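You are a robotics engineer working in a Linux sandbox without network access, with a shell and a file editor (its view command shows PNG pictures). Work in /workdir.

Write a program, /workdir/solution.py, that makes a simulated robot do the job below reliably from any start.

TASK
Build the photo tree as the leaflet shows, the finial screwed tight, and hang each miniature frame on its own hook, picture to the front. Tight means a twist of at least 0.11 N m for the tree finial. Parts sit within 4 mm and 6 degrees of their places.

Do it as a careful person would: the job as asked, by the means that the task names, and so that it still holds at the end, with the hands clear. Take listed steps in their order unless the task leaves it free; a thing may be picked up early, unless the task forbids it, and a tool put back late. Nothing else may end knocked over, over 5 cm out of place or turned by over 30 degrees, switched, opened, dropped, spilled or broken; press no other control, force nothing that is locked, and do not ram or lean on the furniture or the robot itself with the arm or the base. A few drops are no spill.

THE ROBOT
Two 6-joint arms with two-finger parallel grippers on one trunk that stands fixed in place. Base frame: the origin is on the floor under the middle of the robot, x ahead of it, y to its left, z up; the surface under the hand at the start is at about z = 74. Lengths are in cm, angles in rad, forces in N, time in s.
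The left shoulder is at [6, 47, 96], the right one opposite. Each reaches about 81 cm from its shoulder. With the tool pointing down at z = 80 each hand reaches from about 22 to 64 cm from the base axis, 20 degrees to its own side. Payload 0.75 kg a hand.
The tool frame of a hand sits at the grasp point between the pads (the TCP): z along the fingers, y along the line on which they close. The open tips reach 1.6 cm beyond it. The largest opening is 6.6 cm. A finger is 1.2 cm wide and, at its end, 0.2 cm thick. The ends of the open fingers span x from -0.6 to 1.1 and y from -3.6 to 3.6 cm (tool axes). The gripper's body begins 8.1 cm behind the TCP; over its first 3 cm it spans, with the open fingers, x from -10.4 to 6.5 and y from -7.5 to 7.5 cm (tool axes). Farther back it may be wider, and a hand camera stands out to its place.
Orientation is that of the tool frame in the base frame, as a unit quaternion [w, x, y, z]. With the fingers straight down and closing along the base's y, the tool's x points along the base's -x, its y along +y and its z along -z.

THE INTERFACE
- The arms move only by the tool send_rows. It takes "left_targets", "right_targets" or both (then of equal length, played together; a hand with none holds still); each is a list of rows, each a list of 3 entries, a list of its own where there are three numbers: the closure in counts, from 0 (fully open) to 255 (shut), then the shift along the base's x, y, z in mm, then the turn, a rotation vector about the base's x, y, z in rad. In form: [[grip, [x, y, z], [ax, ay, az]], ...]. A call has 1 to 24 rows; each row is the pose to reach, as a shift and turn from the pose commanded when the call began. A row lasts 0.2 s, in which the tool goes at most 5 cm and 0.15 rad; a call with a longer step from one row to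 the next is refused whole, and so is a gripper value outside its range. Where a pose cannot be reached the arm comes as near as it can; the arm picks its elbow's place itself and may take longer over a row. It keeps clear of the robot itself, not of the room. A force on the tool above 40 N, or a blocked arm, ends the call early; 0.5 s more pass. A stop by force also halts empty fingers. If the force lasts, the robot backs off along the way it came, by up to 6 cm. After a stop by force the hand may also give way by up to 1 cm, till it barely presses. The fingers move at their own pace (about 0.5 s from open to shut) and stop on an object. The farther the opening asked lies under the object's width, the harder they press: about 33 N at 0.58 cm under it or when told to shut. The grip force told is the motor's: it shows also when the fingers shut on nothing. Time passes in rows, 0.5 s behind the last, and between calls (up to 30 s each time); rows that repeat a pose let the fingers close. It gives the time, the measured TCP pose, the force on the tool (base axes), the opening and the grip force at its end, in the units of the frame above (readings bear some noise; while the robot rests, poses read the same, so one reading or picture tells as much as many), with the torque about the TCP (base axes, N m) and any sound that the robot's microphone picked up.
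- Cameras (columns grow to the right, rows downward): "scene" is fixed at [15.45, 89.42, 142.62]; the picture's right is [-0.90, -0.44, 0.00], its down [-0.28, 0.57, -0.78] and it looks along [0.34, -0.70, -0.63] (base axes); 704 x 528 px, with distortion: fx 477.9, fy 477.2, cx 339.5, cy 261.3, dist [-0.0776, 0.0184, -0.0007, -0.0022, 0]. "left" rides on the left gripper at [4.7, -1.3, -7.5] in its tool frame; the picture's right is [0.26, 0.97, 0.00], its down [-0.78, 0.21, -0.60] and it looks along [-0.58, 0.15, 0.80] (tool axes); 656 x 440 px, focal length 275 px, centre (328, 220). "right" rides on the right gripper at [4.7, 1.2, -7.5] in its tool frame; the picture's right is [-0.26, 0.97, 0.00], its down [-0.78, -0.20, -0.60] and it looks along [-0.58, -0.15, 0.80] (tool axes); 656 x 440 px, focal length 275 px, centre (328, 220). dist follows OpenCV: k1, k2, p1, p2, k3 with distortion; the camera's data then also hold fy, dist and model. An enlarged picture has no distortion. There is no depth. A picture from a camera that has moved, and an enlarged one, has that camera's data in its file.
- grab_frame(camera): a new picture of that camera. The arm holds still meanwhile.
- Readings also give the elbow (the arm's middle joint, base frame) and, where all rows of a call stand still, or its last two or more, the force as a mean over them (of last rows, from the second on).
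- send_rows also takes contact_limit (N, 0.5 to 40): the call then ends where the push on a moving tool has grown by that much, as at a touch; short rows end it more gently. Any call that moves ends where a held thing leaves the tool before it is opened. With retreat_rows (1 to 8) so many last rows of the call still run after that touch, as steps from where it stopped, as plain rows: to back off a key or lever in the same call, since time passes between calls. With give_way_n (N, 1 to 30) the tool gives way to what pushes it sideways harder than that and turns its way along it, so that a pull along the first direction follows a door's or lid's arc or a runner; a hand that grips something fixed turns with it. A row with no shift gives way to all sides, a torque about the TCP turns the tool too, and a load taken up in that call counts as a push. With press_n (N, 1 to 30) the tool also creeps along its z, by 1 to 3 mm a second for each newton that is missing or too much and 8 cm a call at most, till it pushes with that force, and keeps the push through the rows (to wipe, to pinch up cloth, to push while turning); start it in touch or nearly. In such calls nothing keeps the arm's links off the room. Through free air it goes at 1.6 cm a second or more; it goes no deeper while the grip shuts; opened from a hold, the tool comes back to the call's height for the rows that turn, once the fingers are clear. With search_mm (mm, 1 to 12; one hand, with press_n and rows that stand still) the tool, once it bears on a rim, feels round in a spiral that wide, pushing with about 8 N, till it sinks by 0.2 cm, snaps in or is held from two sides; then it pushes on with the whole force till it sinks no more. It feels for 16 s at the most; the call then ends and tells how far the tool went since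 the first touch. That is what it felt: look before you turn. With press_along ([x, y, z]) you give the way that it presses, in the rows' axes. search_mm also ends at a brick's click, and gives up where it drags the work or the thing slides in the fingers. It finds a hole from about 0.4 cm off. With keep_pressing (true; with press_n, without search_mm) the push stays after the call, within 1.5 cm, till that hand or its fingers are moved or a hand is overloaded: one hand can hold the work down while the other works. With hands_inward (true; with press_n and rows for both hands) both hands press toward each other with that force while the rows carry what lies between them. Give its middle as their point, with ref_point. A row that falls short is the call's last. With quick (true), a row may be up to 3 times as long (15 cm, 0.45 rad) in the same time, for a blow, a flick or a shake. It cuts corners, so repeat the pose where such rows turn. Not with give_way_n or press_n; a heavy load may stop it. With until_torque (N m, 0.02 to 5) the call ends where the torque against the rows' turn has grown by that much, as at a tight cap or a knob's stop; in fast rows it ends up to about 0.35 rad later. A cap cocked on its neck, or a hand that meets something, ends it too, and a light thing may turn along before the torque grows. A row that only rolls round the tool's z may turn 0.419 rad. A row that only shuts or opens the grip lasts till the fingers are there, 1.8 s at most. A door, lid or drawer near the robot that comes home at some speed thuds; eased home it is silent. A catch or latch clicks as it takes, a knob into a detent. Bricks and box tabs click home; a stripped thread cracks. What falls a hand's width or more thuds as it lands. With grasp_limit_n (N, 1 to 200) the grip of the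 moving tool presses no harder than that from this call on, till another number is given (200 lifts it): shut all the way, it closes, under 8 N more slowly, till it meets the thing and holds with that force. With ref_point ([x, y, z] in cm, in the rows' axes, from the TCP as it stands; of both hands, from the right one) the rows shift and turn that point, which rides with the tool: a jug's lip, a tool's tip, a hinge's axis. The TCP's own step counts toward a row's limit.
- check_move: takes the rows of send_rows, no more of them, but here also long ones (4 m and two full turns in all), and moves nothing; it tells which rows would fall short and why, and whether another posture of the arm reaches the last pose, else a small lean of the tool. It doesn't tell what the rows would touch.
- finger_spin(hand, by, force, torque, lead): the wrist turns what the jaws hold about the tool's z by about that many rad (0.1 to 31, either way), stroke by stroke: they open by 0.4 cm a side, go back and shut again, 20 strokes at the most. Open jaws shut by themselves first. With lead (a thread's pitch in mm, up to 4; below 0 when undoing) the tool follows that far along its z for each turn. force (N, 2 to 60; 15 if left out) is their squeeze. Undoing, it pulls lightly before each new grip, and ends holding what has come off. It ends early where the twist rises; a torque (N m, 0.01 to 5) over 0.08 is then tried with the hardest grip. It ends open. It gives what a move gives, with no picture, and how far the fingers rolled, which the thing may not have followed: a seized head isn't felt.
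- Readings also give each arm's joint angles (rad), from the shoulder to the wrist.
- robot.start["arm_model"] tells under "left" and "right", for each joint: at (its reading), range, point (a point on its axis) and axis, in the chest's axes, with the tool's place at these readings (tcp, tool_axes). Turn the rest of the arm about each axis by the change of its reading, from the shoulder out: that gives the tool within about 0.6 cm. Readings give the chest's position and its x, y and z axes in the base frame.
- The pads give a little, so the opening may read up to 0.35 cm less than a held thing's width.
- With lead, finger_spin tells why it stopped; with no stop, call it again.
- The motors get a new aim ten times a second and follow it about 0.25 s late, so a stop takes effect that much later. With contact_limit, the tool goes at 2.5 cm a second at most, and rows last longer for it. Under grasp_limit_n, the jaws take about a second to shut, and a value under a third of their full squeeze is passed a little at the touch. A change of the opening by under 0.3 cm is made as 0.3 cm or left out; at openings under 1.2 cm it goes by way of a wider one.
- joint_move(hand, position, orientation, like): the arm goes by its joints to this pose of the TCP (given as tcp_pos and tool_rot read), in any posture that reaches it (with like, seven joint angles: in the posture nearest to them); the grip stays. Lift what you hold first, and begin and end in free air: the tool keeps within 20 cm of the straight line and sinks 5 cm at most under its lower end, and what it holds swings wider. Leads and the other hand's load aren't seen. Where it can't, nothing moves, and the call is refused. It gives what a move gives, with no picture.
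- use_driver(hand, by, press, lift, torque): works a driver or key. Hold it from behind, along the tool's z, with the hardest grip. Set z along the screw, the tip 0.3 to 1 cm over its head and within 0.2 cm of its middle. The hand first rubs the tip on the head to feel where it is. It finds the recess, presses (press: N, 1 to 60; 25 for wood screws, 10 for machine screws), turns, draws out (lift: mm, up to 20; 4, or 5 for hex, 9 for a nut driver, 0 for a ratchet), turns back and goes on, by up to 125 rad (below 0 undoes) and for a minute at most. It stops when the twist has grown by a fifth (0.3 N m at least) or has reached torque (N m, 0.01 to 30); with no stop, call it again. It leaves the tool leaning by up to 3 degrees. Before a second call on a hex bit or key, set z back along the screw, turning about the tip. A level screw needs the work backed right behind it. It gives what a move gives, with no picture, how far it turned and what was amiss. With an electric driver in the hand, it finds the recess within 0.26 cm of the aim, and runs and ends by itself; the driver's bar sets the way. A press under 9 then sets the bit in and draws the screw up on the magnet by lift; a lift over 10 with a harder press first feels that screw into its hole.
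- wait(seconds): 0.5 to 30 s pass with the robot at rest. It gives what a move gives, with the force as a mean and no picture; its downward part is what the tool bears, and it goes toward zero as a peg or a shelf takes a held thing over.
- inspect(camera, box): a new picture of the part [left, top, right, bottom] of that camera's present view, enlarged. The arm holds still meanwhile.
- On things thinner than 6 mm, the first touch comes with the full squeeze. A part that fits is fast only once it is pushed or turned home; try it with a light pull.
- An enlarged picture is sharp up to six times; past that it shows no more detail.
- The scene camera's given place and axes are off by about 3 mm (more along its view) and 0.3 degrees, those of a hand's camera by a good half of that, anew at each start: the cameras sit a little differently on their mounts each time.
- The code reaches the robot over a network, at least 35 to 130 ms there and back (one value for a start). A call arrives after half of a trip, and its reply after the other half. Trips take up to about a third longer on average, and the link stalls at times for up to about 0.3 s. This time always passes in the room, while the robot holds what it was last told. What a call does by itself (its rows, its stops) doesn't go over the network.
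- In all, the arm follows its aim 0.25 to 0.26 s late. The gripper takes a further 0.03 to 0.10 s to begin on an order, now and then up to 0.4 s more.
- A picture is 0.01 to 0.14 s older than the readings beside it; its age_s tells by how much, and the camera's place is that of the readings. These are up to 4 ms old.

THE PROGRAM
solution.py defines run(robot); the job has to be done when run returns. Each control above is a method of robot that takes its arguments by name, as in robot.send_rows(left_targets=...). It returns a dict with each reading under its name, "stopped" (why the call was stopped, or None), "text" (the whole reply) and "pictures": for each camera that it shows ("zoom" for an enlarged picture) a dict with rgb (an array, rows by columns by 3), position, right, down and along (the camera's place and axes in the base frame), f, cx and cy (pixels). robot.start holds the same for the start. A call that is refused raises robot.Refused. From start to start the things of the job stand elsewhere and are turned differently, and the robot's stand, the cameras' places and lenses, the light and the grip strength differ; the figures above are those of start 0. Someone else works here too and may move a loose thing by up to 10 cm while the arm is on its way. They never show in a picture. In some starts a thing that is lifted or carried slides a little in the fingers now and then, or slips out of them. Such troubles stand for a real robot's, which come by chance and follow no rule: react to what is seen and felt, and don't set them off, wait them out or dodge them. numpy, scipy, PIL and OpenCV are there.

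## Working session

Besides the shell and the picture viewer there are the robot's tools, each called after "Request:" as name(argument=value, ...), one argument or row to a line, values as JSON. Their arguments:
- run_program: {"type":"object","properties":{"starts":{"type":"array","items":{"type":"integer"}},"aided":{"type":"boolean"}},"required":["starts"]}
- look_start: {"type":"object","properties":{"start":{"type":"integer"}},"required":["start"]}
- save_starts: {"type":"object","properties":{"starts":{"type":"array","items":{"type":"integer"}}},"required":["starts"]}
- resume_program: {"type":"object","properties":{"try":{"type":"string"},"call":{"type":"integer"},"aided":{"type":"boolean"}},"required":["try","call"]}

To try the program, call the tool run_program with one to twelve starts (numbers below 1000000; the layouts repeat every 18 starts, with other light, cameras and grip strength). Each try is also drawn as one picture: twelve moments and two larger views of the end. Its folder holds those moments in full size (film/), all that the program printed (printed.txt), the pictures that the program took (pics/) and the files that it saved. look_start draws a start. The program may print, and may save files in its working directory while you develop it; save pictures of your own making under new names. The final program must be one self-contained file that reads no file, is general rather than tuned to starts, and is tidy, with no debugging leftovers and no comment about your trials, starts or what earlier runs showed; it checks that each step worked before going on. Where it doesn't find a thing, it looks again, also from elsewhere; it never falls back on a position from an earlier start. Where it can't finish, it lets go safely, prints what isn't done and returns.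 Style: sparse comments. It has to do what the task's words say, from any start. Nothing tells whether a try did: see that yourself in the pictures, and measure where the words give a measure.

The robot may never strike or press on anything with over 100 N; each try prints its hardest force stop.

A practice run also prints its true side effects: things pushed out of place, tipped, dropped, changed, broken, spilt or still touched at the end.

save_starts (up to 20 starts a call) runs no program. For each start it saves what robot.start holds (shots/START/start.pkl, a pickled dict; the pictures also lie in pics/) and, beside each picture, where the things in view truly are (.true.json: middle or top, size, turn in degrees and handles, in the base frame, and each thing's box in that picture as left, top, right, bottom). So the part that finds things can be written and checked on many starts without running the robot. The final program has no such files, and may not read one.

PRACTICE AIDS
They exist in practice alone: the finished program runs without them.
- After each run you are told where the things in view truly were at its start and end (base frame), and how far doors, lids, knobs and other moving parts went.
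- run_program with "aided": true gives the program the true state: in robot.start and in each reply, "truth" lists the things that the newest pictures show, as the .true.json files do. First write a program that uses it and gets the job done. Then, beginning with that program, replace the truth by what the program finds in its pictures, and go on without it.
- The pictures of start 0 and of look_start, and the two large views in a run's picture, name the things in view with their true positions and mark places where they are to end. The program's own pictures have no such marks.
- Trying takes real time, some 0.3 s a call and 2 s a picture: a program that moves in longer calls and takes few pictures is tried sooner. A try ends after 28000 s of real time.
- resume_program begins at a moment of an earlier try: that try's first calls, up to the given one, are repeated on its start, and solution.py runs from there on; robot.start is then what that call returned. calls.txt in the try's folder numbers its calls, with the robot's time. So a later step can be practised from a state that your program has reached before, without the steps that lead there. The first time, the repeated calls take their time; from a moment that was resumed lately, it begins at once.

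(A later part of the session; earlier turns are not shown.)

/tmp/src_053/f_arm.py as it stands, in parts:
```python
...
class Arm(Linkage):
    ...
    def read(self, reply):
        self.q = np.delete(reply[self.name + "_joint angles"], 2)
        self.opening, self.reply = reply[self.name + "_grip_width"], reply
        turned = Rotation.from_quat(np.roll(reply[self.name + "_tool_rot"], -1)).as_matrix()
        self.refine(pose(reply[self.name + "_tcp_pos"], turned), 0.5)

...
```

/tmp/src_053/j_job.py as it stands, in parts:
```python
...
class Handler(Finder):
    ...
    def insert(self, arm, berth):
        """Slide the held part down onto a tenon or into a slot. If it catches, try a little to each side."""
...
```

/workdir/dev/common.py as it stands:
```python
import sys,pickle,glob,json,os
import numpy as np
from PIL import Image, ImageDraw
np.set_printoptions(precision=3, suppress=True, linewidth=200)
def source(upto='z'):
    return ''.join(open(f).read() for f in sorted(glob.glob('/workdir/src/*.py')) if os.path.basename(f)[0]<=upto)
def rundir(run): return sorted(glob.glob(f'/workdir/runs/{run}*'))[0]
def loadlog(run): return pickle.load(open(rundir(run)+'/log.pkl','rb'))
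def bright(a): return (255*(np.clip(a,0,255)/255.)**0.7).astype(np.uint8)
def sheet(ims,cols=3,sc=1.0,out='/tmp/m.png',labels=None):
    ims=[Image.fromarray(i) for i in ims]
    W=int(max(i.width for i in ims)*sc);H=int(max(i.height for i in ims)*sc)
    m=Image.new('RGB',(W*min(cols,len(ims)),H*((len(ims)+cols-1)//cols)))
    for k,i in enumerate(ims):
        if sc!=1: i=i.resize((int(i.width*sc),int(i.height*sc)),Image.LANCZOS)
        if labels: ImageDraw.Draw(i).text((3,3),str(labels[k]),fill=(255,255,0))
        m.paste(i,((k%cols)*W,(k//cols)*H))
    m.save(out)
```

```bash
cd /workdir; cat src/i_find.py; cat src/f_arm.py
```

```text
# ---------------------------------------------------------------- finding things

RESTING = {"board": [np.eye(4)], "foot": [np.eye(4)],
           "trunk": [np.eye(4)] + [turn(X, 90) @ turn(Z, a) for a in (0, 30, 60)],
           "branch": [turn(X, a) for a in (0, 61, -113, 180)],
           "finial": [turn(X, a) for a in (0, 90, 72, 140, 180)],
           "frame": [turn(X, a) for a in (0, 90, -90)] + [turn(Y, a) for a in (90, -90)],
           "plate": [turn(X, a) for a in (0, -90)]}
PATTERNED = {"frame": 0.06, "plate": 0.15}
TABLE_AREA = grid(range(24, 78, 2), range(-58, 66, 2), [TABLE + 2])


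def patch(point, radius):
    return TABLE_AREA[norm(TABLE_AREA[:, :2] - point[:2]) < radius]


def rest_on(model, R, height=0.0):
    return shift(z=height - (model.points @ R[2, :3]).min()) @ R


def outline_of(thing):
    return apply(thing.T, thing.model.points)


def pattern(picture, points, things):
    """How much the colour changes from point to point in this grid."""
    u, depth = picture.project(points)
    seen = picture.shows(points.reshape(-1, 3), things).reshape(depth.shape)
    if seen.mean() < 0.4:
        return np.nan
    rgb = cv2.GaussianBlur(picture.rgb.astype(np.float32), (0, 0), 0.5 + 0.04 * picture.f / depth[seen].mean())
    colour = np.log(pick(rgb.transpose(2, 0, 1), u) + 4)
    return np.concatenate([abs(c[:, :-2] + c[:, 2:] - 2 * c[:, 1:-1]).max(0)[s[:-2] & s[2:]]
                           for c, s in ((colour, seen), (colour.swapaxes(1, 2), seen.T))]).mean()


class Finder(Site):
    def __init__(self, robot):
        super().__init__(robot)
        self.branch_board = self.add("board", "branch board", BRANCH_BOARD)
        self.frame_board = self.add("board", "frame board", FRAME_BOARD)
        self.foot = self.add("foot", "foot", FOOT)
        kit = [("trunk", name, THREADED_TRUNK if name == "threaded trunk" else PLAIN_TRUNK) for name in TRUNK_SPOTS]
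        kit += [("frame", *item) for item in FRAMES.items()] + [("branch", *item) for item in BRANCHES.items()]
        self.parts = {name: self.add(kind, name, model) for kind, name, model in kit + [("plate", "plate", PLATE), ("finial", "finial", FINIAL)]}
        self.parts["foot"] = self.foot

    def search(self, eye, area, margin=2):
        """A picture of the area, ready to be searched. None if the camera sees too little of it."""
        if not eye or self.lens(eye).shows(area).sum() < min(0.3 * len(area), 20):
            return None
        picture = self.shoot(eye, area, margin)
        fit(self.belief, picture, self.things, self.things)
        return Search(picture, self.things, area) if picture.shows(area).any() else None

    def views(self, area):
        """Searches of the area: from the scene camera, then piece by piece from the hands."""
        for arm in self.arms:
            self.park(arm)
        yield self.search(self.scene, area)
        while len(area):
            target = area[(cdist(area, area) < 12).sum(1).argmax()]
            yield self.search(self.gaze(target, 30), patch(target, 18))
            area = area[norm(area - target) > 12]

    def candidates(self, thing, searches, rests, slop, count):
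        model, loose = thing.model, thing.kind not in ("board", "foot")
        guesses = []
        for search, level in itertools.product(searches, (0.3 * loose, FOOT_TOP)[:1 + (loose and self.foot in self.things)]):
            T = search.guesses(model, [rest_on(model, R, level) for R in rests], (0, 360) if loose else (-165, -15), count)
            off_foot = norm(T[:, :2] @ np.r_[model.centre, 1] - self.foot.T[:2, 3]) if self.foot in self.things else np.full(len(T), 99)
            guesses.append(T[off_foot < 8 if level == FOOT_TOP else (off_foot > 6.5) | (np.arange(len(T)) == 0)])
        return climb(searches, model, np.concatenate(guesses), slop, loose)

    def locate(self, thing, areas=(), berths=()):
        """Find a thing: at one of these berths, in one of these areas, or else anywhere on the table."""
        self.lose(thing)
        for area in [*areas, TABLE_AREA]:
            boards = [t for t in self.things if t.kind == thing.kind == "board"]
            for board in boards:
                area = area[board.model.depth(apply(inv(board.T), area)) > 7]
            for search in filter(None, self.views(area)):
                slop = 0.5 + thing.model.radius / 20
                found = self.candidates(thing, [search], RESTING[thing.kind], slop, 60000)
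                if berths:
                    found += climb([search], thing.model, np.array([berth.T for berth in berths]), 0.4, True)
                found = [option for option in found if all(norm(gap(option[0], board.T)[:2]) > 20 for board in boards)]
                for T, score in sorted(found, key=lambda option: -option[1])[:3]:
                    note("candidate", thing.name, np.round(T[:3, 3], 1), f"{score:.2f}", search.picture.eye.name)  #D
                    if score > 0.5 and self.pin_down(thing, T, berths):
                        return
        raise Unseen(f"the {thing.name} is nowhere to be seen")

    def pin_down(self, thing, T, berths):
        """Look closely where the thing seems to be, from two sides if possible, and settle on its pose."""
        model, centre, loose = thing.model, apply(T, thing.model.centre), thing.kind not in ("board", "foot")
        area = np.vstack([apply(T, model.cloud[::9]), patch(centre, min(model.radius, 5) + 1)])
        searches = [self.search(self.scene, area)]
        if thing.kind != "board" or not searches[0]:
            searches.append(self.search(self.gaze(centre, 20 + model.radius / 2), area))
        searches = list(filter(None, searches))
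        if not searches:
            return False
        slop = 0.3 + model.radius / 30
        found = [self.candidates(thing, searches, [R], slop, 12000)[0] for R in RESTING[thing.kind]]
        found = [(*option, None) for option in found + climb(searches, model, np.array([T] * 20), slop, loose)]
        best, top, _ = max(found, key=lambda option: option[1])
        for berth in berths:
            if norm(apply(berth.T, model.centre) - centre) < 5 + model.radius:
                seated = apply(berth.T, model.points)
                T, score = climb(searches, model, np.array([berth.T] * 10), 0.3, True)[0]
                if norm(apply(T, model.points) - seated).mean() < 0.9:
                    found.append((berth.T, score + 0.03, berth))
                unlike = cdist(apply(best, model.points), seated).min(1).max()
                if unlike < 0.9:
                    found.append((berth.T, top + 0.04 * (1 - unlike), berth))
        note("rests", [f"{tilt_of(T):.0f}:{score:.2f}{'b' * bool(b)}" for T, score, b in found], len(searches))  #D
        T, score, berth = max(found, key=lambda option: option[1])
        if thing.kind == "board" and not set(self.load_of(thing)[0]) & set(self.things):
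            T = self.align(thing, T, searches)
        least = 0.47 if not loose else 0.6 if berth or len(searches) > 1 else 0.68
        if score < least or (thing.kind == "board" and not self.stock(thing, T, searches)):
            return False
        if berth:
            self.place(thing, berth.owner, berth.seat, spread(0.2, 0.3, 2, 4), berth)
        else:
            self.place(thing, None, T, spread(0.3, 0.3, 4, 4) if loose else spread(0.5, 0.02, 0.05, 3))
        sights = [fit(self.belief, search.picture, self.things, self.things).get(thing) for search in searches]
        note("pinned", thing.name, np.round(apply(thing.T, model.centre), 1), f"{yaw_of(thing.T):.0f} {tilt_of(thing.T):.0f}", [s and round(float(s.match.mean()), 2) for s in sights])  #D
        if max(s.match.mean() if s else 0 for s in sights) < (0.35 if thing.kind == "board" else 0.5):
            self.lose(thing)
        elif thing.kind in ("frame", "plate") and not berth:
            thing.tumbled = True
            if not self.read_face(thing, searches[-1].picture):
                self.view_face(thing)
        return thing in self.things

    def read_face(self, part, picture):
        """A frame or the plate has the same outline either way round, but only its front is patterned.

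        Tells whether the picture shows enough of a face."""
        eye = unit(apply(inv(part.T), picture.T[:3, 3]) - part.model.centre)
        side, others = np.sign(eye[1]), [t for t in self.things if t is not part]
        bands = [(1.5, 2.35), (0.45, 1.3)] if part.kind == "plate" else [(1.1, 4.8)]
        grids = [np.stack(np.meshgrid(np.arange(-1.5, 1.6, 0.2), [side * 0.2], np.arange(*band, 0.2)), -1)[0] for band in bands]
        busy = [pattern(picture, apply(part.T, points), others) for points in grids]
        note("face", part.name, np.round(eye, 2), np.round(busy, 3))  #D
        if abs(eye[1]) < 0.42 or np.isnan(busy).any():
            return False
        front = max(busy) > PATTERNED[part.kind]
        if front == (side > 0):
            self.turn_round(part, turn(Z, 180))
        if front and np.argmax(busy):
            self.turn_round(part, pose(2 * part.model.centre) @ turn(Y, 180))
        return True

    def view_face(self, part):
        """Read a part's face from close by with a hand's camera, or else with the scene camera."""
        for eye in (self.gaze(apply(part.T, part.model.centre), 21, across=part.T[:3, 1]), self.scene):
            sight = eye and self.look(eye, outline_of(part), 3).get(part)
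            if sight and sight.match.mean() > 0.45 and self.read_face(part, sight.picture):
                return

    def turn_round(self, part, flip):
        """Give a part another of the poses that look alike. What is known of its place stays."""
        before = part.axes()
        part.local, part.tumbled = part.local @ flip, True
        if part.berth:
            part.berth = copy.copy(part.berth)
            part.berth.seat = part.berth.seat @ flip
        F = np.eye(len(self.belief.cov))
        F[part.at, part.at] = np.linalg.solve(part.axes(), before)
        self.belief.cov = F @ self.belief.cov @ F.T

    def load_of(self, board):
        """The parts that come on this board, and the places that it has for them."""
        names, spots = (TRUNK_SPOTS, TRUNK_SPOTS.values()) if board is self.branch_board else ([*HOOKS, "plate"], [*HOLDERS, PLATE_SPOT])
        return [self.parts[name] for name in names], np.array([shift(*at, BOARD_TOP) for at in spots])

    def align(self, board, T, searches):
        """The pose near T that suits the board and its load best; the board's own edges may be partly hidden."""
        parts, seats = self.load_of(board)
        steps = np.arange(-2, 2.1, 0.4)
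        poses = np.array([T @ shift(x, y) @ turn(Z, angle) for x, y, angle in grid(steps, steps, (0, -1.5, 1.5))])
        loads = np.max([search.score(model, (poses[:, None] @ seats).reshape(-1, 4, 4), 0.3, 2)
                        for model in {part.model for part in parts} for search in searches], 0)
        own = np.max([search.score(board.model, poses, 0.3) for search in searches], 0)
        note("align", np.round((inv(T) @ poses[(own + loads.reshape(len(poses), -1).mean(1)).argmax()])[:2, 3], 1))  #D
        return poses[(own + loads.reshape(len(poses), -1).mean(1)).argmax()]

    def stock(self, board, T, searches):
        """Place the parts that are seen standing on the board at this pose. Tells whether there are enough of them."""
        parts, seats = self.load_of(board)
        if set(parts) & set(self.things):
            return True
        scores = np.max([[search.score(part.model, T @ seats, 0.3) for part in parts] for search in searches], 0)
        pairs = [(i, k) for i, k in zip(*linear_sum_assignment(-scores)) if scores[i, k] > 0.52]
        note("stock", np.round(scores[linear_sum_assignment(-scores)], 2), [(parts[i].name[:3], int(k)) for i, k in pairs])  #D
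        for i, k in pairs if len(pairs) > len(seats) / 2 else ():
            self.place(parts[i], board, seats[k], spread(0.1, 0.02, 0.4, 1.5))
        return len(pairs) > len(seats) / 2

    def restock(self, board):
        """Tell the parts on a board apart again, from close by."""
        parts, seats = self.load_of(board)
        area = np.vstack([apply(board.T @ seat, parts[0].model.cloud[::9]) for seat in seats])
        pictures = [self.shoot(eye, area, 2) for eye in (self.gaze(area.mean(0), 24), self.scene) if eye]
        for picture in filter(None, pictures):
            fit(self.belief, picture, self.things, self.things)
        for part in parts:
            self.lose(part)
        self.stock(board, board.T, [Search(picture, self.things, area) for picture in pictures if picture and picture.shows(area).any()])

    def calibrate(self, arm, target):
        """Learn the arm's errors from two views of known things, and its camera's from the fingers."""
        for heading, opening in ((-20 * arm.side, OPEN), (-70 * arm.side, 2.0)):
            if self.gaze(target, 25, [arm], heading) or self.gaze(target, 32, [arm], heading):
                arm.jaws(opening)
                picture, before, outcomes = self.shoot(arm.camera), self.belief.save(), []
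                while len(outcomes) < 6 and all(mark < 0.73 - 0.02 * len(outcomes) for mark, _ in outcomes):
                    self.belief.restore(before)
                    outcomes.append((agreement(fit(self.belief, picture, self.things, self.things)), self.belief.save()))
                note("locks", np.round([mark for mark, _ in outcomes], 2))  #D
                self.belief.restore(max(outcomes, key=lambda outcome: outcome[0])[1])
                arm.fingers.model = finger_model(arm.opening)
                picture = self.shoot(arm.camera, apply(arm.T, grid([0.3], (-opening / 2 - 0.8, opening / 2 + 0.8), (1.6, -1.5))))
                picture.blockers = []
                fit(self.belief, picture, [arm.fingers], [arm.fingers])
                self.look(arm.camera)
                note("calibrated", np.round(arm.error[:6] * 1000))  #D

    def find_edge(self):
        """Measure where the table begins in front of the foot."""
        y, xs = self.foot.T[1, 3], np.arange(18, self.foot.T[0, 3] - 7, 0.25)
        area = grid(xs, y + np.arange(-12, 13), [TABLE])
        search = self.search(self.gaze(np.array([28, y, TABLE]), 30), area)
        if not search:
            raise Trouble("the table's edge cannot be seen")
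        u = search.picture.project(area)[0]
        votes = ((pick(search.chance("table"), u) - 0.5) * pick(search.free, u)).reshape(len(xs), -1).sum(1)
        self.table.local[:2, 3] = xs[::-1][np.cumsum(votes[::-1]).argmax()], y
        note("edge", self.table.local[:2, 3], self.foot.T[:2, 3])  #D

    def homes(self, thing):
        """The berths in which a part may have come."""
        if thing.kind == "branch":
            seat = shift(*SEATS[thing.name], BOARD_TOP + 1.2)
            return [Berth("table", self.branch_board, seat @ turn(Z, a), [Z * 3.0]) for a in (90, -90)]
        board = self.branch_board if thing.kind == "trunk" else self.frame_board
< truncated lines 250-286 >
...-pitch) @ DOWN


class Linkage:
    """The nominal kinematics of one arm."""

    def __init__(self, side):
        self.side, self.shoulder = side, np.array([6.0, 47.0 * side, 96.0])

    def chain(self, q):
        """The tool's pose, and a point and the direction of each joint's axis."""
        R1 = about_z(-self.side * q[0])
        R3 = R1 @ about_y(q[1] + q[2])
        R4 = R3 @ about_z(-self.side * q[3])
        R6 = R4 @ about_y(q[4]) @ about_z(-self.side * q[5])
        elbow = self.shoulder + R1 @ about_y(q[1]) @ (ELBOW_OFFSET, 0, UPPER)
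        wrist = elbow + FORE * R3[:, 2]
        points = np.array([self.shoulder, self.shoulder, elbow, wrist, wrist, wrist])
        axes = np.array([-self.side * Z, R1[:, 1], R1[:, 1], -self.side * R3[:, 2], R4[:, 1], -self.side * R6[:, 2]])
        return pose(wrist + WRIST * R6[:, 2], R6), points, axes

    def angles(self, T):
        """For each tool pose the two postures with the elbow up, the wrist bent either way; NaN out of reach."""
        x, y, h = np.moveaxis(T[..., :3, 3] - WRIST * T[..., :3, 2] - self.shoulder, -1, 0)
        r, upper = np.hypot(x, y), np.hypot(UPPER, ELBOW_OFFSET)
        cos = (r * r + h * h - upper ** 2 - FORE ** 2) / (2 * upper * FORE)
        bend = np.arccos(np.where(abs(cos) < 1, cos, np.nan))
        heading, lead = np.arctan2(y, x), np.arctan2(ELBOW_OFFSET, UPPER)
        lift = np.arctan2(r, h) - np.arctan2(FORE * np.sin(bend), upper + FORE * cos)
        c, s, cp, sp = np.cos(heading), np.sin(heading), np.cos(lift + bend), np.sin(lift + bend)
        forearm = np.stack([np.stack(v, -1) for v in ((c * cp, s * cp, -sp), (-s, c, 0 * c), (c * sp, s * sp, cp))], -2)
        M = forearm @ T[..., :3, :3]
        roll, spin = np.arctan2(M[..., 1, 2], M[..., 0, 2]), np.arctan2(M[..., 2, 1], -M[..., 2, 0])
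        q = np.stack([-self.side * heading, lift - lead, bend + lead, -self.side * roll,
                      np.arccos(np.clip(M[..., 2, 2], -1, 1)), -self.side * spin], -1)
        return np.stack([q, q * (1, 1, 1, 1, -1, 1) - np.copysign((0, 0, 0, np.pi, 0, np.pi), q)], -2)

    def strain(self, T):
        """A cost for working in these postures. It grows toward the joints' limits and toward a straight wrist."""
        q = self.angles(T)
        room = np.minimum(q - LOW, HIGH - q)
        room[..., 4] = np.minimum(room[..., 4], abs(q[..., 4]) - 0.14)
        cost = np.maximum(1 - room / (0.3, 0.3, 0.5, 0.3, 0.3, 0.3), 0) ** 2 @ (2, 2, 6, 2, 2, 2)
        return np.where((room > 0).all(-1), cost + 0.1 * abs(q[..., 3]) + 0.1 * abs(q[..., 5]), np.inf)

    def load(self, q):
        """Gravity's torque on each joint, in N m."""
        T, points, axes = self.chain(q)
        centres = np.array([(points[1] + points[2]) / 2, (points[2] + points[3]) / 2, points[3] + 8 * T[:3, 2]])
        weights = np.array([[8, 8, 9], [8, 8, 9], [0, 8, 9], [0, 0, 9], [0, 0, 9], [0, 0, 0]]) / 100
        arm = weights @ centres - weights.sum(1)[:, None] * points
        return arm[:, 0] * axes[:, 1] - arm[:, 1] * axes[:, 0]

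    def balls(self, q):
        """Centres and radii of spheres round the links, the last three round the hand."""
        T, points, _ = self.chain(q)
        t = np.linspace(0, 1, 7)[:, None]
        centres = np.vstack([points[1] + t * (points[2] - points[1]), points[2] + t[1:] * (points[3] - points[2]),
                             apply(T, [(0, 0, -16), (-1.5, 0, -10), (0, 0, -3)])])
        return centres, np.array([7, 5, 4, 4, 4, 5, 6, 6, 5, 4.5, 4.5, 5, 4.5, 5.5, 9.5, 6])


class Arm(Linkage):
    """An arm whose joints stick, sag and read a little wrong. `T` is where its tool truly is."""

    WOBBLE = np.array([2.0, 2.5, 2.5, 4.0, 4.0, 4.0]) / 1000
    NOISE = np.array([0.5, 0.5, 0.6, 0.8, 0.8, 0.8]) / 1000

    def __init__(self, robot, belief, name):
        super().__init__(1 if name == "left" else -1)
        self.robot, self.belief, self.name = robot, belief, name
        # Joint offsets, joint flex under gravity, the shoulder's place, and what changes from move to move.
        sigma = np.r_[np.zeros(7), 0.002, 0.004, 0.01, 0.01, 0, np.full(3, 0.3), self.WOBBLE]
        self.error, self.at = np.zeros(len(sigma)), belief.add(self, sigma)
        self.distrust(1)
        self.slack, self.count, self.held, self.dropped = np.zeros(6), 0, None, False
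        self.read(robot.start)
        self.command, self.astray = self.aim(), True
        self.mount = inv(self.T) @ camera_pose(robot.start["pictures"][name])
        self.camera = Thing(belief, name, None, self, self.mount, spread(0.15, 0.15, 0.25, 0.25))
        self.fingers = Thing(belief, "fingers", None, self, np.eye(4), spread(0.02, 0.02, 0.1, 0.1))

    def read(self, reply):
        self.q = np.delete(reply[self.name + "_joint angles"], 2)
        self.opening, self.reply = reply[self.name + "_grip_width"], reply
        turned = Rotation.from_quat(np.roll(reply[self.name + "_tool_rot"], -1)).as_matrix()
        self.refine(pose(reply[self.name + "_tcp_pos"], turned), 0.5)

    def refine(self, tool, turn_weight):
        """Joint angles are rounded; the tool's pose tells them more finely."""
        T, points, axes = self.chain(self.q)
        weight = np.r_[np.full(3, 0.1), np.full(3, turn_weight)]
        J = np.vstack([cross(axes, T[:3, 3] - points).T, axes.T]) * weight[:, None]
        self.q = self.q + np.linalg.solve(J.T @ J + np.eye(6), J.T @ (gap(tool, T) * weight))
        self.frames = None

    def true_angles(self, q):
        return q + self.error[:6] + self.error[6:12] * self.load(q) + self.error[15:]

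    def true_chain(self, q):
        T, points, axes = self.chain(self.true_angles(q))
        return pose(self.error[12:15]) @ T, points + self.error[12:15], axes

    @property
    def T(self):
        self.frames = self.frames or self.true_chain(self.q)
        return self.frames[0]

    @property
    def bend(self):
        return int(self.true_angles(self.q)[4] < 0)

    def outline(self, eye, q=None):
        """The models that may hide things from this camera, each with its pose and a margin."""
        T, points, axes = self.true_chain(self.q if q is None else q)
        shapes = [(finger_model(round(self.opening, 1)), T, 0.15)]
        if eye is not self.camera:
            shapes += [(palm_model(self.side), T, 0.0), (ELBOW, pointing(points[2], axes[2]), 0.0)]
            shapes += [(LINK, pointing(a, b - a), 0.0) for a, b in ((points[1], points[2]), (points[2], points[3]))]
        return shapes

    def jacobian(self):
        _, points, axes = self.frames or self.true_chain(self.q)
        screws = np.vstack([cross(points, axes).T, axes.T])
        J = np.zeros((6, len(self.belief.cov)))
        J[:, self.at] = np.hstack([screws, screws * self.load(self.q), np.eye(6, 3), screws])
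        return J

    def nudge(self, d):
        self.error, self.frames = self.error + d, None

    def posture(self, T, bend=None):
        """The joint readings at which the tool truly has this pose, the wrist bent as now unless told."""
        angles = self.angles(pose(-self.error[12:15]) @ T)[self.bend if bend is None else bend]
        if not ((angles > LOW - 0.1) & (angles < HIGH + 0.1)).all():
            raise Trouble(f"the {self.name} arm cannot reach there")
        q = angles
        for _ in range(2):
            q = q + angles - self.true_angles(q)
        return q

    def play(self, q):
        """Per joint: how far it hangs below its aim, and half the width of the band in which it sticks."""
        load = self.load(q)
        return (np.array([0, 2.9, 0, 0, 0, 0]) * load / 1000,
                (np.array([2.2, 8, 5.5, 1.7, 2.2, 2]) + np.array([0, 1.45, 0, 0, 0, 0]) * abs(load)) / 1000)

    def aim(self):
        return self.q - self.play(self.q)[0] + self.slack

    def moved(self, reply, aim, command):
        before = self.q
        self.read(reply)
        self.shaken(norm((self.q - before) * LEVER))
        sag = self.play(self.q)[0]
        self.command, self.slack = command, aim + sag - self.q
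        self.dropped |= "left the tool" in (reply["stopped"] or "")
        if reply["stopped"] or "out of reach" in reply["text"] or abs(self.slack).max() > 0.4:
            note("ASTRAY", self.slack, self.q, reply["stopped"] or reply["text"][-300:])  #D
            self.command, self.slack, self.astray = self.q, sag, True
            raise Stopped(reply["stopped"] or f"the {self.name} arm fell short")

    def send(self, aims, **how):
        """One call through these joint aims."""
        bias, origin = self.command - self.aim(), self.chain(self.command)[0]
        steps = [gap(self.chain(a + bias)[0], origin) for a in aims]
        rows = [[int(self.count), (10 * d[:3]).tolist(), d[3:].tolist()] for d in steps]
        self.moved(self.robot.send_rows(**{self.name + "_targets": rows}, **how), aims[-1], aims[-1] + bias)

    def swing(self, q):
        """A move by the joints. It leaves the commanded pose known."""
        aim = q - self.play(q)[0]
        T = self.chain(aim)[0]
        turned = np.roll(Rotation.from_matrix(T[:3, :3]).as_quat(), 1)
        reply = self.robot.joint_move(hand=self.name, position=T[:3, 3].tolist(), orientation=turned.tolist(),
                                      like=np.insert(aim, 2, 0).tolist())
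        self.astray = False
        self.moved(reply, aim, aim)

    def drive(self, path, pace=3.0, touching=False, **how):
        """Follow these postures, leading each joint by its play."""
        aims, q, slack, way, leg = [], self.q, self.slack, np.zeros(6), np.zeros(6)
        for goal in path:
            sag, band = self.play(goal)
            step = np.where(abs(goal - q) * LEVER > 0.012, goal - q, 0)
            now = np.sign(step)
            leg = np.where(now * way < 0, 0, leg) + abs(step)
            way = np.where(now != 0, now, way)
            slack = np.where(now != 0, now * np.maximum(0.85 * band, now * slack), slack)
            if not aims:
                aims.append(q - self.play(q)[0] + slack)
            q = q + step
            aims.append(q - sag + slack)
        aims += [aims[-1]] * 3
        while aims:
            rows, last = [], self.aim()
            while aims and len(rows) < 24:
                n, over = 1, np.inf
                while over > 1:
                    step = (aims[0] - last) / n
                    d = gap(self.chain(last + step)[0], self.chain(last)[0])
                    over = max(norm(d[:3]) / pace, norm(d[3:]) / min(0.05 * pace, 0.12), abs(step).max() / 0.15)
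                    n = int(n * over) + 1 if over > 1 else n
                last = last + step
                rows.append(last)
                aims = aims[n == 1:]
            self.send(rows, **how)
        if not touching:
            pulled = (way != 0) & (way * (q - self.q) < leg - 0.0007)
            self.slack = np.where(pulled, way * self.play(self.q)[1], self.slack)

    def line(self, T, pace=1.5, **how):
        """Move the tool straight to this pose."""
        start, d = self.T, gap(T, self.T)
        n = int(max(norm(d[:3]) / pace, norm(d[3:]) / 0.1)) + 1
        path = np.array([self.posture(nudged(start, d * i / n)) for i in range(1, n + 1)])
        if abs(np.diff(np.vstack([self.q, path]), axis=0)).max() > 0.7:
            raise Trouble(f"the {self.name} wrist would have to flip")
        self.drive(path, max(pace, 1.0) * 1.3, **how)

    def settle(self, T, within=0.1, point=PINCH, tries=6, give=(1, 1, 1), **how):
        """Bring the tool to this pose. `point` is the place on it that matters; `give` widens `within` per axis."""
        weight = 1 / np.r_[within * np.array(give), np.full(3, 0.008 + 0.05 * within)]
        for k in range(tries):
            miss = gap(T @ pose(point), self.T @ pose(point)) * weight
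            if norm(miss) < 1 + 0.12 * k:
                return True
            # Turning the shoulder or the elbow back is coarse, so the other joints make up small errors.
            _, points, axes = self.frames
            J = np.vstack([cross(axes, apply(self.T, point) - points).T, axes.T]) * weight[:, None]
            way = np.sign(self.slack) * (0, 1, 1, 0, 0, 0)
            fine = lsq_linear(J, miss, (np.where(way > 0, 0, -1), np.where(way < 0, 0, 1)), "bvls")
            if norm(fine.fun) < 0.7 and norm(fine.x * LEVER) < 0.8:
                self.drive([self.q + fine.x], **how)
            else:
                self.line(T, **how)
        return False

    def urge(self, d, point):
        """Push a point of the tool aside by the light joints alone, so that the arm keeps pressing down."""
        _, points, axes = self.true_chain(self.q)
        J = np.vstack([cross(axes, apply(self.T, point) - points).T * np.c_[1, 1, 0.3].T, 5 * axes.T]) * (1, 0, 0, 1, 1, 1)
        self.send([self.aim() + np.linalg.pinv(J)[:, :3] @ d] * 2)

    def roll(self, angle, advance=0.0):
        """Turn the last joint, a positive angle screwing in, while the tool advances along its axis."""
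        n = int(abs(angle) / 0.14) + 1
        d = self.posture(self.T @ shift(z=advance)) - self.q - self.side * angle * np.eye(6)[5]
        aims = [self.aim() + d * min(i / n, 1) for i in range(1, n + 2)]
        for i in range(0, len(aims), 24):
            self.send(aims[i:i + 24])

    def twist(self):
        """The torque, in N m, with which the hand screws in."""
        return -self.T[:3, 2] @ self.reply[self.name + "_ft_torque"]

    def slack_off(self):
        """Stop pushing: no joint is left aiming beyond its play."""
        band = self.play(self.q)[1]
        self.send([self.aim() - self.slack + np.clip(self.slack, -0.5 * band, 0.5 * band)])

    def jaws(self, opening, **how):
        self.count, self.dropped = round(np.interp(opening, *COUNTS)), False
        for _ in range(2):
            with contextlib.suppress(Stopped):
                return self.send([self.aim()] * 2, **how)

    def parked(self):
        """The posture in which the arm waits. With a part in hand it stays where it is."""
        return self.q if self.held else self.rest

    def holds(self):
        return bool(self.held) and self.opening > max(0.8 * self.grasp.width - 0.45, 0.1) and not self.dropped

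    def distrust(self, amount):
        """Add doubt to the joint offsets. The tool's place reads better than its turn: the shoulder makes up for the forearm."""
        root = amount * np.diag([0.012, 0.018, 0.016, 0.07, 0.032, 0.045])
        root[0, 3] = -0.32 * root[3, 3]
        self.belief.cov[self.at, self.at][:6, :6] += root @ root.T

    def shaken(self, travel):
        keep = np.exp(-travel / 15)
        wobble = slice(self.at.stop - 6, self.at.stop)
        self.error[15:] *= keep
        self.belief.fade(wobble, keep, np.hypot(self.WOBBLE * np.sqrt(1 - keep ** 2), self.NOISE * min(travel * 5, 1)))
        self.frames = None


def camera_pose(shot):
    return pose(shot["position"], Rotation.from_matrix(np.array([shot["right"], shot["down"], shot["along"]]).T).as_matrix())
```

```bash
cd /workdir; sed -n 245,263p src/i_find.py; cat src/g_site.py
```

```text
        """The berths in which a part may have come."""
        if thing.kind == "branch":
            seat = shift(*SEATS[thing.name], BOARD_TOP + 1.2)
            return [Berth("table", self.branch_board, seat @ turn(Z, a), [Z * 3.0]) for a in (90, -90)]
        board = self.branch_board if thing.kind == "trunk" else self.frame_board
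        parts, seats = self.load_of(board)
        return [Berth("table", board, seat, [Z * 3.0]) for seat in seats if thing in parts]

    def survey(self):
        for board in (self.branch_board, self.frame_board):
            self.locate(board)
        self.calibrate(self.right, self.frame_board.T[:3, 3])
        self.calibrate(self.left, self.branch_board.T[:3, 3])
        self.restock(self.branch_board)
        self.locate(self.foot, [patch((self.branch_board.T + self.frame_board.T)[:3, 3] / 2, 20)])
        self.find_edge()
        for thing in list(self.lost):
            board = self.frame_board if thing.kind in ("frame", "plate") else self.branch_board
            self.locate(thing, [patch(board.T[:3, 3], 30)], self.homes(thing))
# ---------------------------------------------------------------- the workplace

RESTS = np.array([(heading, -1.3, 2.75, 0, 1.1, 0) for heading in (0.7, 1.4, 0, -0.7)])
UNFOLD = np.array([0, 0.45, -0.3, 0, 0, 0])
WORK_AREA = np.vstack([grid(range(28, 70, 4), range(-50, 56, 4), [77]), grid((36, 40), range(-10, 25, 4), range(76, 104, 3))])


class Room:
    """What one arm has to keep clear of, as things stand now."""

    def __init__(self, site, arm, without=()):
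        self.arm, self.table = arm, inv(site.table.T)
        things = [t for t in site.things if t not in without and t is not arm.held]
        self.clouds = [apply(t.T, t.model.cloud) for t in things]
        self.centres = np.array([apply(t.T, t.model.centre) for t in things]).reshape(-1, 3)
        self.radii = np.array([t.model.radius for t in things])
        self.coarse = np.vstack([c[::7] for c in self.clouds] + [np.zeros(3)])
        self.slabs = [(TABLE_TOP, shift(z=-10 * bool(site.lost)) @ self.table), (LEAFLET, self.table), (PLATFORM, np.eye(4))]
        other = site.other(arm)
        self.other = other.balls(other.true_angles(other.q))

    def to_things(self, model, T, limit):
        near = np.flatnonzero(norm(self.centres - apply(T, model.centre)) < self.radii + model.radius + limit)
        return model.clearance(apply(inv(T), np.vstack([self.clouds[i] for i in near])), limit) if len(near) else limit

    def clearance(self, model, T, limit):
        to_slabs = min(slab.clearance(apply(back @ T, model.cloud), limit) for slab, back in self.slabs)
        return min(self.to_things(model, T, limit), to_slabs)

    def body(self, angles, limit):
        """Clearance of the palm and the links in this posture."""
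        centres, radii = self.arm.balls(angles)
        to_other = (cdist(centres, self.other[0]) - radii[:, None] - self.other[1]).min() - 2
        centres, radii = centres[5:-3], radii[5:-3]
        to_things = (cdist(centres, self.coarse).min(1) - radii).min()
        to_slabs = min((slab.depth(apply(back, centres)) - radii).min() for slab, back in self.slabs)
        palm = self.clearance(palm_model(self.arm.side), self.arm.chain(angles)[0], limit)
        return min(palm, to_other, to_things, to_slabs)

    def freedom(self, angles, opening, limit=2.0):
        """Clearance of the whole arm with what it holds."""
        T, held = self.arm.chain(angles)[0], self.arm.held
        least = min(self.body(angles, limit), self.clearance(finger_model(round(opening, 1)), T, limit))
        return min(least, self.clearance(held.model, T @ held.local, limit)) if held else least

    def inset(self, angles):
        """How far behind the table's edge the held part is: should it slip, it is to land on the table."""
        held = self.arm.held
        return apply(self.table @ self.arm.chain(angles)[0] @ held.local, held.model.centre)[1] if held else np.inf

    def route(self, start, goal, opening):
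        """Postures that lead freely from one posture to another, found by growing a tree from each end."""
        ends = np.array([start, goal])
        tight = np.array([self.freedom(q, opening) for q in ends])
        inset = min(4, *map(self.inset, ends)) - 1

        def free(a, b):
            """The share of the straight way from a to b that is free."""
            n = int(norm((b - a) * LEVER) / 1.2) + 1
            for i in range(1, n + 1):
                q = a + (b - a) * i / n
                needed = min(1.5, (tight - 0.2 - 0.15 * abs(tight) + 0.12 * norm((ends - q) * LEVER)).min())
                if self.inset(q) < inset or self.freedom(q, opening) < needed:
                    return (i - 1) / n
            return 1

        def advance(a, b):
            """Postures from a toward b, as far as the way is free. The wrist passes straight with the other joints still."""
            stops, path = [b], [a]
            if a[4] * b[4] < 0:
                straight = a + (b - a) * a[4] / (a[4] - b[4])
                stops = [straight + np.eye(6)[4] * np.copysign(0.22, q[4]) for q in (a, b)] + stops
            for stop in stops:
                share = free(path[-1], stop)
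                if share < 1:
                    return path[1:] + [path[-1] + (stop - path[-1]) * share * (stop[4] * path[-1][4] > 0)]
                path.append(stop)
            return path[1:]

        def grow(tree, target):
            branch = tree[norm((np.array([path[-1] for path in tree]) - target) * LEVER).argmin()]
            tree.append(branch + advance(branch[-1], target))
            return tree[-1]

        trees = [[[start]], [[goal]]]
        for k in range(1500):
            inset -= 0.02
            near = grow(trees[k % 2], self.detour(ends, min(3 + k / 10, 14)) if k else goal)
            far = grow(trees[1 - k % 2], near[-1])
            if far[-1] is near[-1]:
                path, out = (near + far[-2::-1])[::1 - 2 * (k % 2)], [start]
                while len(path) > 1:
                    ways = ((i, advance(path[0], path[i])) for i in range(len(path) - 1, 1, -1))
                    i, way = next(((i, way) for i, way in ways if way[-1] is path[i]), (1, path[1:2]))
                    out, path = out + way, path[i:]
                return out[1:]
        raise Trouble(f"no free way for the {self.arm.name} arm")

    def detour(self, ends, scatter):
        while True:
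            q = ends[0] + (ends[1] - ends[0]) * np.clip(RANDOM.uniform(-0.7, 1.7), 0, 1)
            T = self.arm.chain(q)[0]
            away = Z * RANDOM.uniform(-0.3, 2) - T[:3, 2] * RANDOM.uniform(0, 1)
            T = nudged(T, scatter * (np.r_[away, 0, 0, 0] + RANDOM.normal(size=6) * spread(0.6, 0.3, 1.5, 3)))
            options = self.arm.angles(T)[np.isfinite(self.arm.strain(T))]
            if len(options) and norm((apply(T, -WRIST * Z) - self.arm.shoulder)[:2]) > 11:
                return options[norm(options - q).argmin()]


class Site:
    """The robot, its cameras and the things whose places are known."""

    def __init__(self, robot):
        self.robot, self.belief, self.things, self.lost = robot, Belief(), [], []
        self.arms = self.left, self.right = [Arm(robot, self.belief, name) for name in ("left", "right")]
        shot = robot.start["pictures"]["scene"]
        self.scene = Thing(self.belief, "scene", None, None, camera_pose(shot), spread(0.35, 0.35, 0.3, 0.3))
        self.lenses = {name: Lens(robot.start["pictures"][name], eye)
                       for name, eye in (("scene", self.scene), ("left", self.left.camera), ("right", self.right.camera))}
        self.table = Thing(self.belief, "table", None, None, pose((20, 0, TABLE)) @ turn(Z, -90), np.zeros(6))
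        for name, lens in self.lenses.items():
            table_hue(Picture(robot.start["pictures"][name], lens.eye, self.lens(lens.eye).blockers))
        self.choose_rests(WORK_AREA)

    def other(self, arm):
        return self.right if arm is self.left else self.left

    def add(self, kind, name, model):
        """A thing whose place is not known yet."""
        thing = Thing(self.belief, name, model, None, np.eye(4), np.zeros(6))
        thing.kind, thing.berth, thing.tumbled, thing.failed = kind, None, False, []
        self.lost.append(thing)
        return thing

    def lose(self, thing):
        if thing in self.things:
            self.things.remove(thing)
            self.lost.append(thing)

    def place(self, thing, parent, local, sigma, berth=None):
        thing.put(parent, local, sigma, berth and berth.pivot)
        thing.berth = berth
        if thing in self.lost:
            self.lost.remove(thing)
            self.things.append(thing)

    def lens(self, eye):
        """The camera's plain view as it is now, without taking a picture."""
        lens = self.lenses[eye.name]
        lens.T, lens.blockers = eye.T, [(PLATFORM, np.eye(4), 0)] + [shape for arm in self.arms for shape in arm.outline(eye)]
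        return lens

    def shoot(self, eye, points=None, margin=0.6):
        """A picture: the whole view, or one enlarged round these points. None if they are out of view."""
        lens = self.lens(eye)
        middle, size = lens.size / 2, lens.size
        if points is not None:
            u, z = lens.project(points)
            if not ((z > 2) & (u > 0).all(1) & (u < size).all(1)).any():
                return None
            low, high = np.clip(u[z > 2].min(0), 0, size), np.clip(u[z > 2].max(0), 0, size)
            size = size * np.clip(((high - low + 2 * margin * lens.f / z[z > 2].mean()) / size).max(), 1 / 6, 1)
            middle = np.clip((low + high) / 2, size / 2, lens.size - size / 2)
        if points is None and eye is not self.scene:
            shot = self.robot.grab_frame(camera=eye.name)["pictures"][eye.name]
        else:
            corners = np.r_[middle - size / 2, middle + size / 2].round().astype(int).tolist()
            shot = self.robot.inspect(camera=eye.name, box=corners)["pictures"]["zoom"]
        if eye.parent:
            eye.parent.refine(camera_pose(shot) @ inv(eye.parent.mount), 4)
        return Picture(shot, eye, lens.blockers)

    def look(self, eye, points=None, margin=0.6):
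        """Take a picture and fit all known things to it. Returns the sights of those in view."""
        picture = self.shoot(eye, points, margin)
        if not picture:
            return {}
        before = self.belief.save()
        seen = fit(self.belief, picture, self.things, self.things)
        if eye.parent and agreement(seen) < 0.6:
            # The arm may not be where it is thought to be.
            first = self.belief.save()
            self.belief.restore(before)
            eye.parent.distrust(0.8)
            again = fit(self.belief, picture, self.things, self.things)
            note("DISTRUST", eye.name, round(agreement(seen), 2), round(agreement(again), 2))  #D
            if again and agreement(again) > max(agreement(seen) + 0.12, 0.62):
                return again
            self.belief.restore(first)
        return seen

    def go(self, arm, goal, opening=None):
        """Move the arm by a free way to these joint readings. Where two joints line up, it goes by a joint move."""
        if abs(arm.q - arm.rest).max() < 0.15:
            arm.swing(arm.rest + UNFOLD)
        elif arm.astray:
            arm.swing(arm.q)
        path = Room(self, arm).route(arm.true_angles(arm.q), arm.true_angles(goal), max(opening or 0, arm.opening))
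        if opening:
            arm.count = round(np.interp(opening, *COUNTS))
        last, leg = arm.q, []
        for angles in path[:-1]:
            q = 2 * angles - arm.true_angles(angles)
            if leg and angles[4] * arm.true_angles(last)[4] < 0:
                arm.drive(leg)
                arm.swing(q)
                leg = []
            else:
                leg += [q, q]
            last = q
        slow = min(2.0 / (norm((goal - last) * LEVER) + 1e-6), 0.5)
        arm.drive(leg + [goal + (last - goal) * slow * k for k in (1, 0.3, 0)])

    def travel(self, arm, T, later=(), opening=None):
        """Move the tool to this pose, in a posture that suits the later poses too."""
        cost = np.minimum(arm.strain(np.array([T, *later])), 20).max(0) + 0.15 * norm(arm.angles(T) - arm.q)
        self.go(arm, arm.posture(T, cost.argmin()), opening)

    def gaze(self, target, distance, arms=None, heading=None, across=None):
        """Bring a hand's camera to look down at the target between its fingers. Returns that camera, if any can.

        With `across`, the normal of a face, it looks at that face at a slant."""
        options, arms = [], [arm for arm in arms or self.arms if not arm.held]
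        for arm, (yaw, pitch) in itertools.product(arms, grid(range(-180, 180, 20), range(-25, 36 if across is None else 76, 10))):
            R, ray = facing(yaw, pitch), apply(arm.camera.local, distance * unit(np.array([0, -0.3, 1])))
            T = pose(target - R[:3, :3] @ ray, R)
            aside = 0 if heading is None else abs(wrap(yaw - heading)) / 30
            if across is None or abs(unit(apply(T, HAND_EYE) - target) @ across) > 0.6:
                options.append((arm.strain(T)[0] + abs(pitch + 5) / 20 + aside, arm, T))
        for cost, arm, T in sorted(options, key=lambda option: option[0])[:40]:
            room = Room(self, arm)
            room.other = self.other(arm).balls(self.other(arm).parked())
            if cost < 20 and room.freedom(arm.angles(T)[0], OPEN) > 1.9:
                self.park(self.other(arm))
                self.go(arm, arm.posture(T, 0), OPEN)
                return arm.camera

    def choose_rests(self, points):
        """Let each arm rest, folded, where it hides the fewest of these points from the scene camera."""
        lens = self.lens(self.scene)
        for arm in self.arms:
            scores = []
            for q in RESTS:
                lens.blockers = arm.outline(self.scene, q)
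                scores.append(lens.shows(points).mean() - 0.01 * abs(q[0] - 0.7))
            arm.rest = RESTS[np.argmax(scores)]

    def park(self, arm):
        if abs(arm.q - arm.parked()).max() > 0.15:
            self.go(arm, arm.rest + UNFOLD)
            arm.swing(arm.rest)
```

```bash
cd /workdir; cat > /tmp/s110.py <<'E'
import sys; sys.path.insert(0,'dev')
from common import *
d='runs/053_start110'
calls=[l.split() for l in open(d+'/calls.txt')]
print(len(calls))
fs=sorted(glob.glob(d+'/pics/*.png'),key=lambda f:int(os.path.basename(f).split('_')[0]))
print(len(fs), fs[-3:])
print(open(fs[200][:-4]+'.json').read())
for i,c in enumerate(calls):
    if 470<float(c[1])<760 and c[3] in('inspect','grab_frame'): print(i+1,c[1],c[3],end=' | ')
E
python3 /tmp/s110.py; ls runs/053_start110/pics | grep png | sort -n | tr '\n' ' ' | head -c 3000
```

```text
940
386 ['runs/053_start110/pics/991_zoom.png', 'runs/053_start110/pics/994_left.png', 'runs/053_start110/pics/997_zoom.png']
{"position": [33.83, 32.07, 81.88], "right": [0.9398, 0.2594, -0.2226], "down": [0.2378, -0.0283, 0.9709], "along": [0.2455, -0.9654, -0.0882], "f": 883.1, "cx": 315.1, "cy": 361.5, "age_s": 0.048}
291 486.3 grab_frame | 292 486.8 inspect | 295 491.2 grab_frame | 296 491.6 inspect | 298 497.2 grab_frame | 299 497.7 inspect | 301 499.6 grab_frame | 302 500.1 inspect | 307 507.1 grab_frame | 308 507.5 inspect | 310 512.1 grab_frame | 311 512.4 inspect | 313 514.4 inspect | 320 525.5 grab_frame | 321 525.8 inspect | 324 529.4 grab_frame | 325 529.7 inspect | 328 538.3 grab_frame | 329 538.5 inspect | 331 540.4 grab_frame | 332 540.6 inspect | 336 546.0 grab_frame | 337 546.3 inspect | 341 559.1 grab_frame | 342 559.5 inspect | 345 563.1 inspect | 359 585.8 grab_frame | 360 586.2 inspect | 363 590.6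 grab_frame | 364 591.0 inspect | 372 607.5 grab_frame | 373 607.9 inspect | 374 608.0 inspect | 376 610.2 grab_frame | 377 610.5 inspect | 378 610.7 inspect | 382 616.0 grab_frame | 383 616.4 inspect | 385 622.0 grab_frame | 386 622.3 inspect | 387 622.5 inspect | 394 632.9 grab_frame | 395 633.2 inspect | 396 633.7 inspect | 397 633.9 grab_frame | 398 634.3 inspect | 399 634.8 inspect | 400 635.0 grab_frame | 401 635.4 inspect | 402 635.8 inspect | 407 644.9 inspect | 408 645.4 inspect | 409 645.6 inspect | 410 645.9 inspect | 411 647.0 inspect | 415 657.1 grab_frame | 416 657.3 inspect | 417 657.6 inspect | 419 659.6 grab_frame | 420 659.8 inspect | 421 659.9 inspect | 425 665.8 grab_frame | 426 666.0 inspect | 427 666.3 inspect | 428 666.5 inspect | 433 678.5 grab_frame | 434 678.9 inspect | 435 679.1 inspect | 437 681.2 inspect | 447 696.2 inspect | 449 697.5 inspect | 451 698.8 inspect | 453 700.0 inspect | 455 701.4 inspect | 459 707.5 inspect | 462 711.6 grab_frame | 463 712.0 inspect | 467 720.5 inspect | 474 737.0 grab_frame | 475 737.4 inspect | 477 739.4 grab_frame | 478 739.8 inspect | 484 748.3 grab_frame | 485 748.7 inspect | 000_left.png 000_right.png 000_scene.png 009_zoom.png 010_zoom.png 011_zoom.png 012_zoom.png 018_right.png 019_zoom.png 020_right.png 024_right.png 025_zoom.png 026_right.png 034_left.png 035_zoom.png 036_left.png 040_left.png 041_zoom.png 042_left.png 044_zoom.png 045_zoom.png 049_zoom.png 050_zoom.png 054_zoom.png 057_zoom.png 061_zoom.png 062_zoom.png 066_zoom.png 070_zoom.png 071_zoom.png 075_zoom.png 079_zoom.png 080_zoom.png 085_zoom.png 088_zoom.png 089_zoom.png 091_zoom.png 095_zoom.png 096_zoom.png 101_zoom.png 105_zoom.png 107_zoom.png 113_right.png 114_zoom.png 115_zoom.png 117_right.png 118_zoom.png 119_zoom.png 130_zoom.png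 137_zoom.png 139_left.png 140_zoom.png 143_left.png 144_zoom.png 154_zoom.png 155_zoom.png 156_zoom.png 157_zoom.png 161_zoom.png 163_left.png 164_zoom.png 167_left.png 168_zoom.png 175_left.png 176_zoom.png 178_left.png 179_zoom.png 182_zoom.png 194_zoom.png 197_left.png 198_zoom.png 200_left.png 201_zoom.png 202_zoom.png 204_left.png 205_zoom.png 206_zoom.png 211_left.png 212_zoom.png 213_zoom.png 215_left.png 216_zoom.png 220_zoom.png 235_left.png 236_zoom.png 240_left.png 241_zoom.png 243_left.png 244_zoom.png 246_left.png 247_zoom.png 252_left.png 253_zoom.png 255_left.png 256_zoom.png 260_zoom.png 271_left.png 272_zoom.png 274_zoom.png 275_left.png 278_zoom.png 289_left.png 290_zoom.png 293_left.png 294_zoom.png 297_left.png 298_zoom.png 299_zoom.png 302_left.png 303_zoom.png 304_zoom.png 308_left.png 309_zoom.png 310_zoom.png 312_left.png 313_zoom.png 315_zoom.png 328_left.png 329_zoom.png 332_left.png 333_zoom.png 335_left.png 336_zoom.png 339_left.png 340_zoom.png 345_left.png 346_zoom.png 348_left.png 349_zoom.png 351_zoom.png 358_left.png 359_zoom.png 363_left.png 364_zoom.png 367_left.png 368_zoom.png 370_left.png 371_zoom.png 375_left.png 376_zoom.png 381_left.png 382_zoom.png 385_zoom.png 399_left.png 400_zoom.png 404_left.png 405_zoom.png 413_right.png 414_zoom.png 415_zoom.png 417_right.png 418_zoom.png 419_zoom.png 423_right.png 424_zoom.png 427_right.png 428_zoom.png 429_zoom.png 436_right.png 437_zoom.png 438_zoom.png 439_right.png 440_zoom.png 441_zoom.png 442_right.png 443_zoom.png 444_zoom.png 449_zoom.png 450_zoom.png 451_zoom.png 452_zoom.png 453_zoom.png 458_right.png 459_zoom.png 460_zoom.png 462_right.png 463_zoom.png 464_zoom.png 468_right.png 469_zoom.png 470_zoom.png 471_zoom.png 476_right.png 477_zoom.png 478_zoom.png 480_zoom.png 491_zoom.png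 493_zoom.png 495_zoom.png 497_zoom.png 499_zoom.png 503_zoom.png 506_right.png 507_zoom.png 511_zoom.png 519_left.png 520_zoom.png 522_left.png 523_zoom.png 529_left.png 530_zoom.png 535_left.png 536_zoom.png 537_zoom.png 539_zoom.png 540_zoom.png 546_left.png 547_zoom.png 548_zoom.png 551_left.png 552_zoom.png 553_zoom.png 556_left.png 557_zoom.png 559_left.png 560_zoom.png 570_zoom.png 581_zoom.png 592_zoom.png 601_zoom.png 609_zoom.png 619_zoom.png 643_zoom.png 664_zoom.png 688_zoom.png 697_zoom.png 698_left.png 700_zoom.png 701_left.png 703
```

```bash
cd /workdir; cat > /tmp/s110.py <<'E'
import sys; sys.path.insert(0,'dev')
from common import *
d='runs/053_start110'
fs=sorted(glob.glob(d+'/pics/*.png'),key=lambda f:int(os.path.basename(f).split('_')[0]))
fs=[f for f in fs if 399<=int(os.path.basename(f).split('_')[0])<=480 and 'zoom' in f]
print(len(fs))
sheet([bright(np.array(Image.open(f).convert('RGB'))) for f in fs],6,0.47,'/tmp/m.png',[os.path.basename(f) for f in fs])
E
python3 /tmp/s110.py
```

```text
30
```

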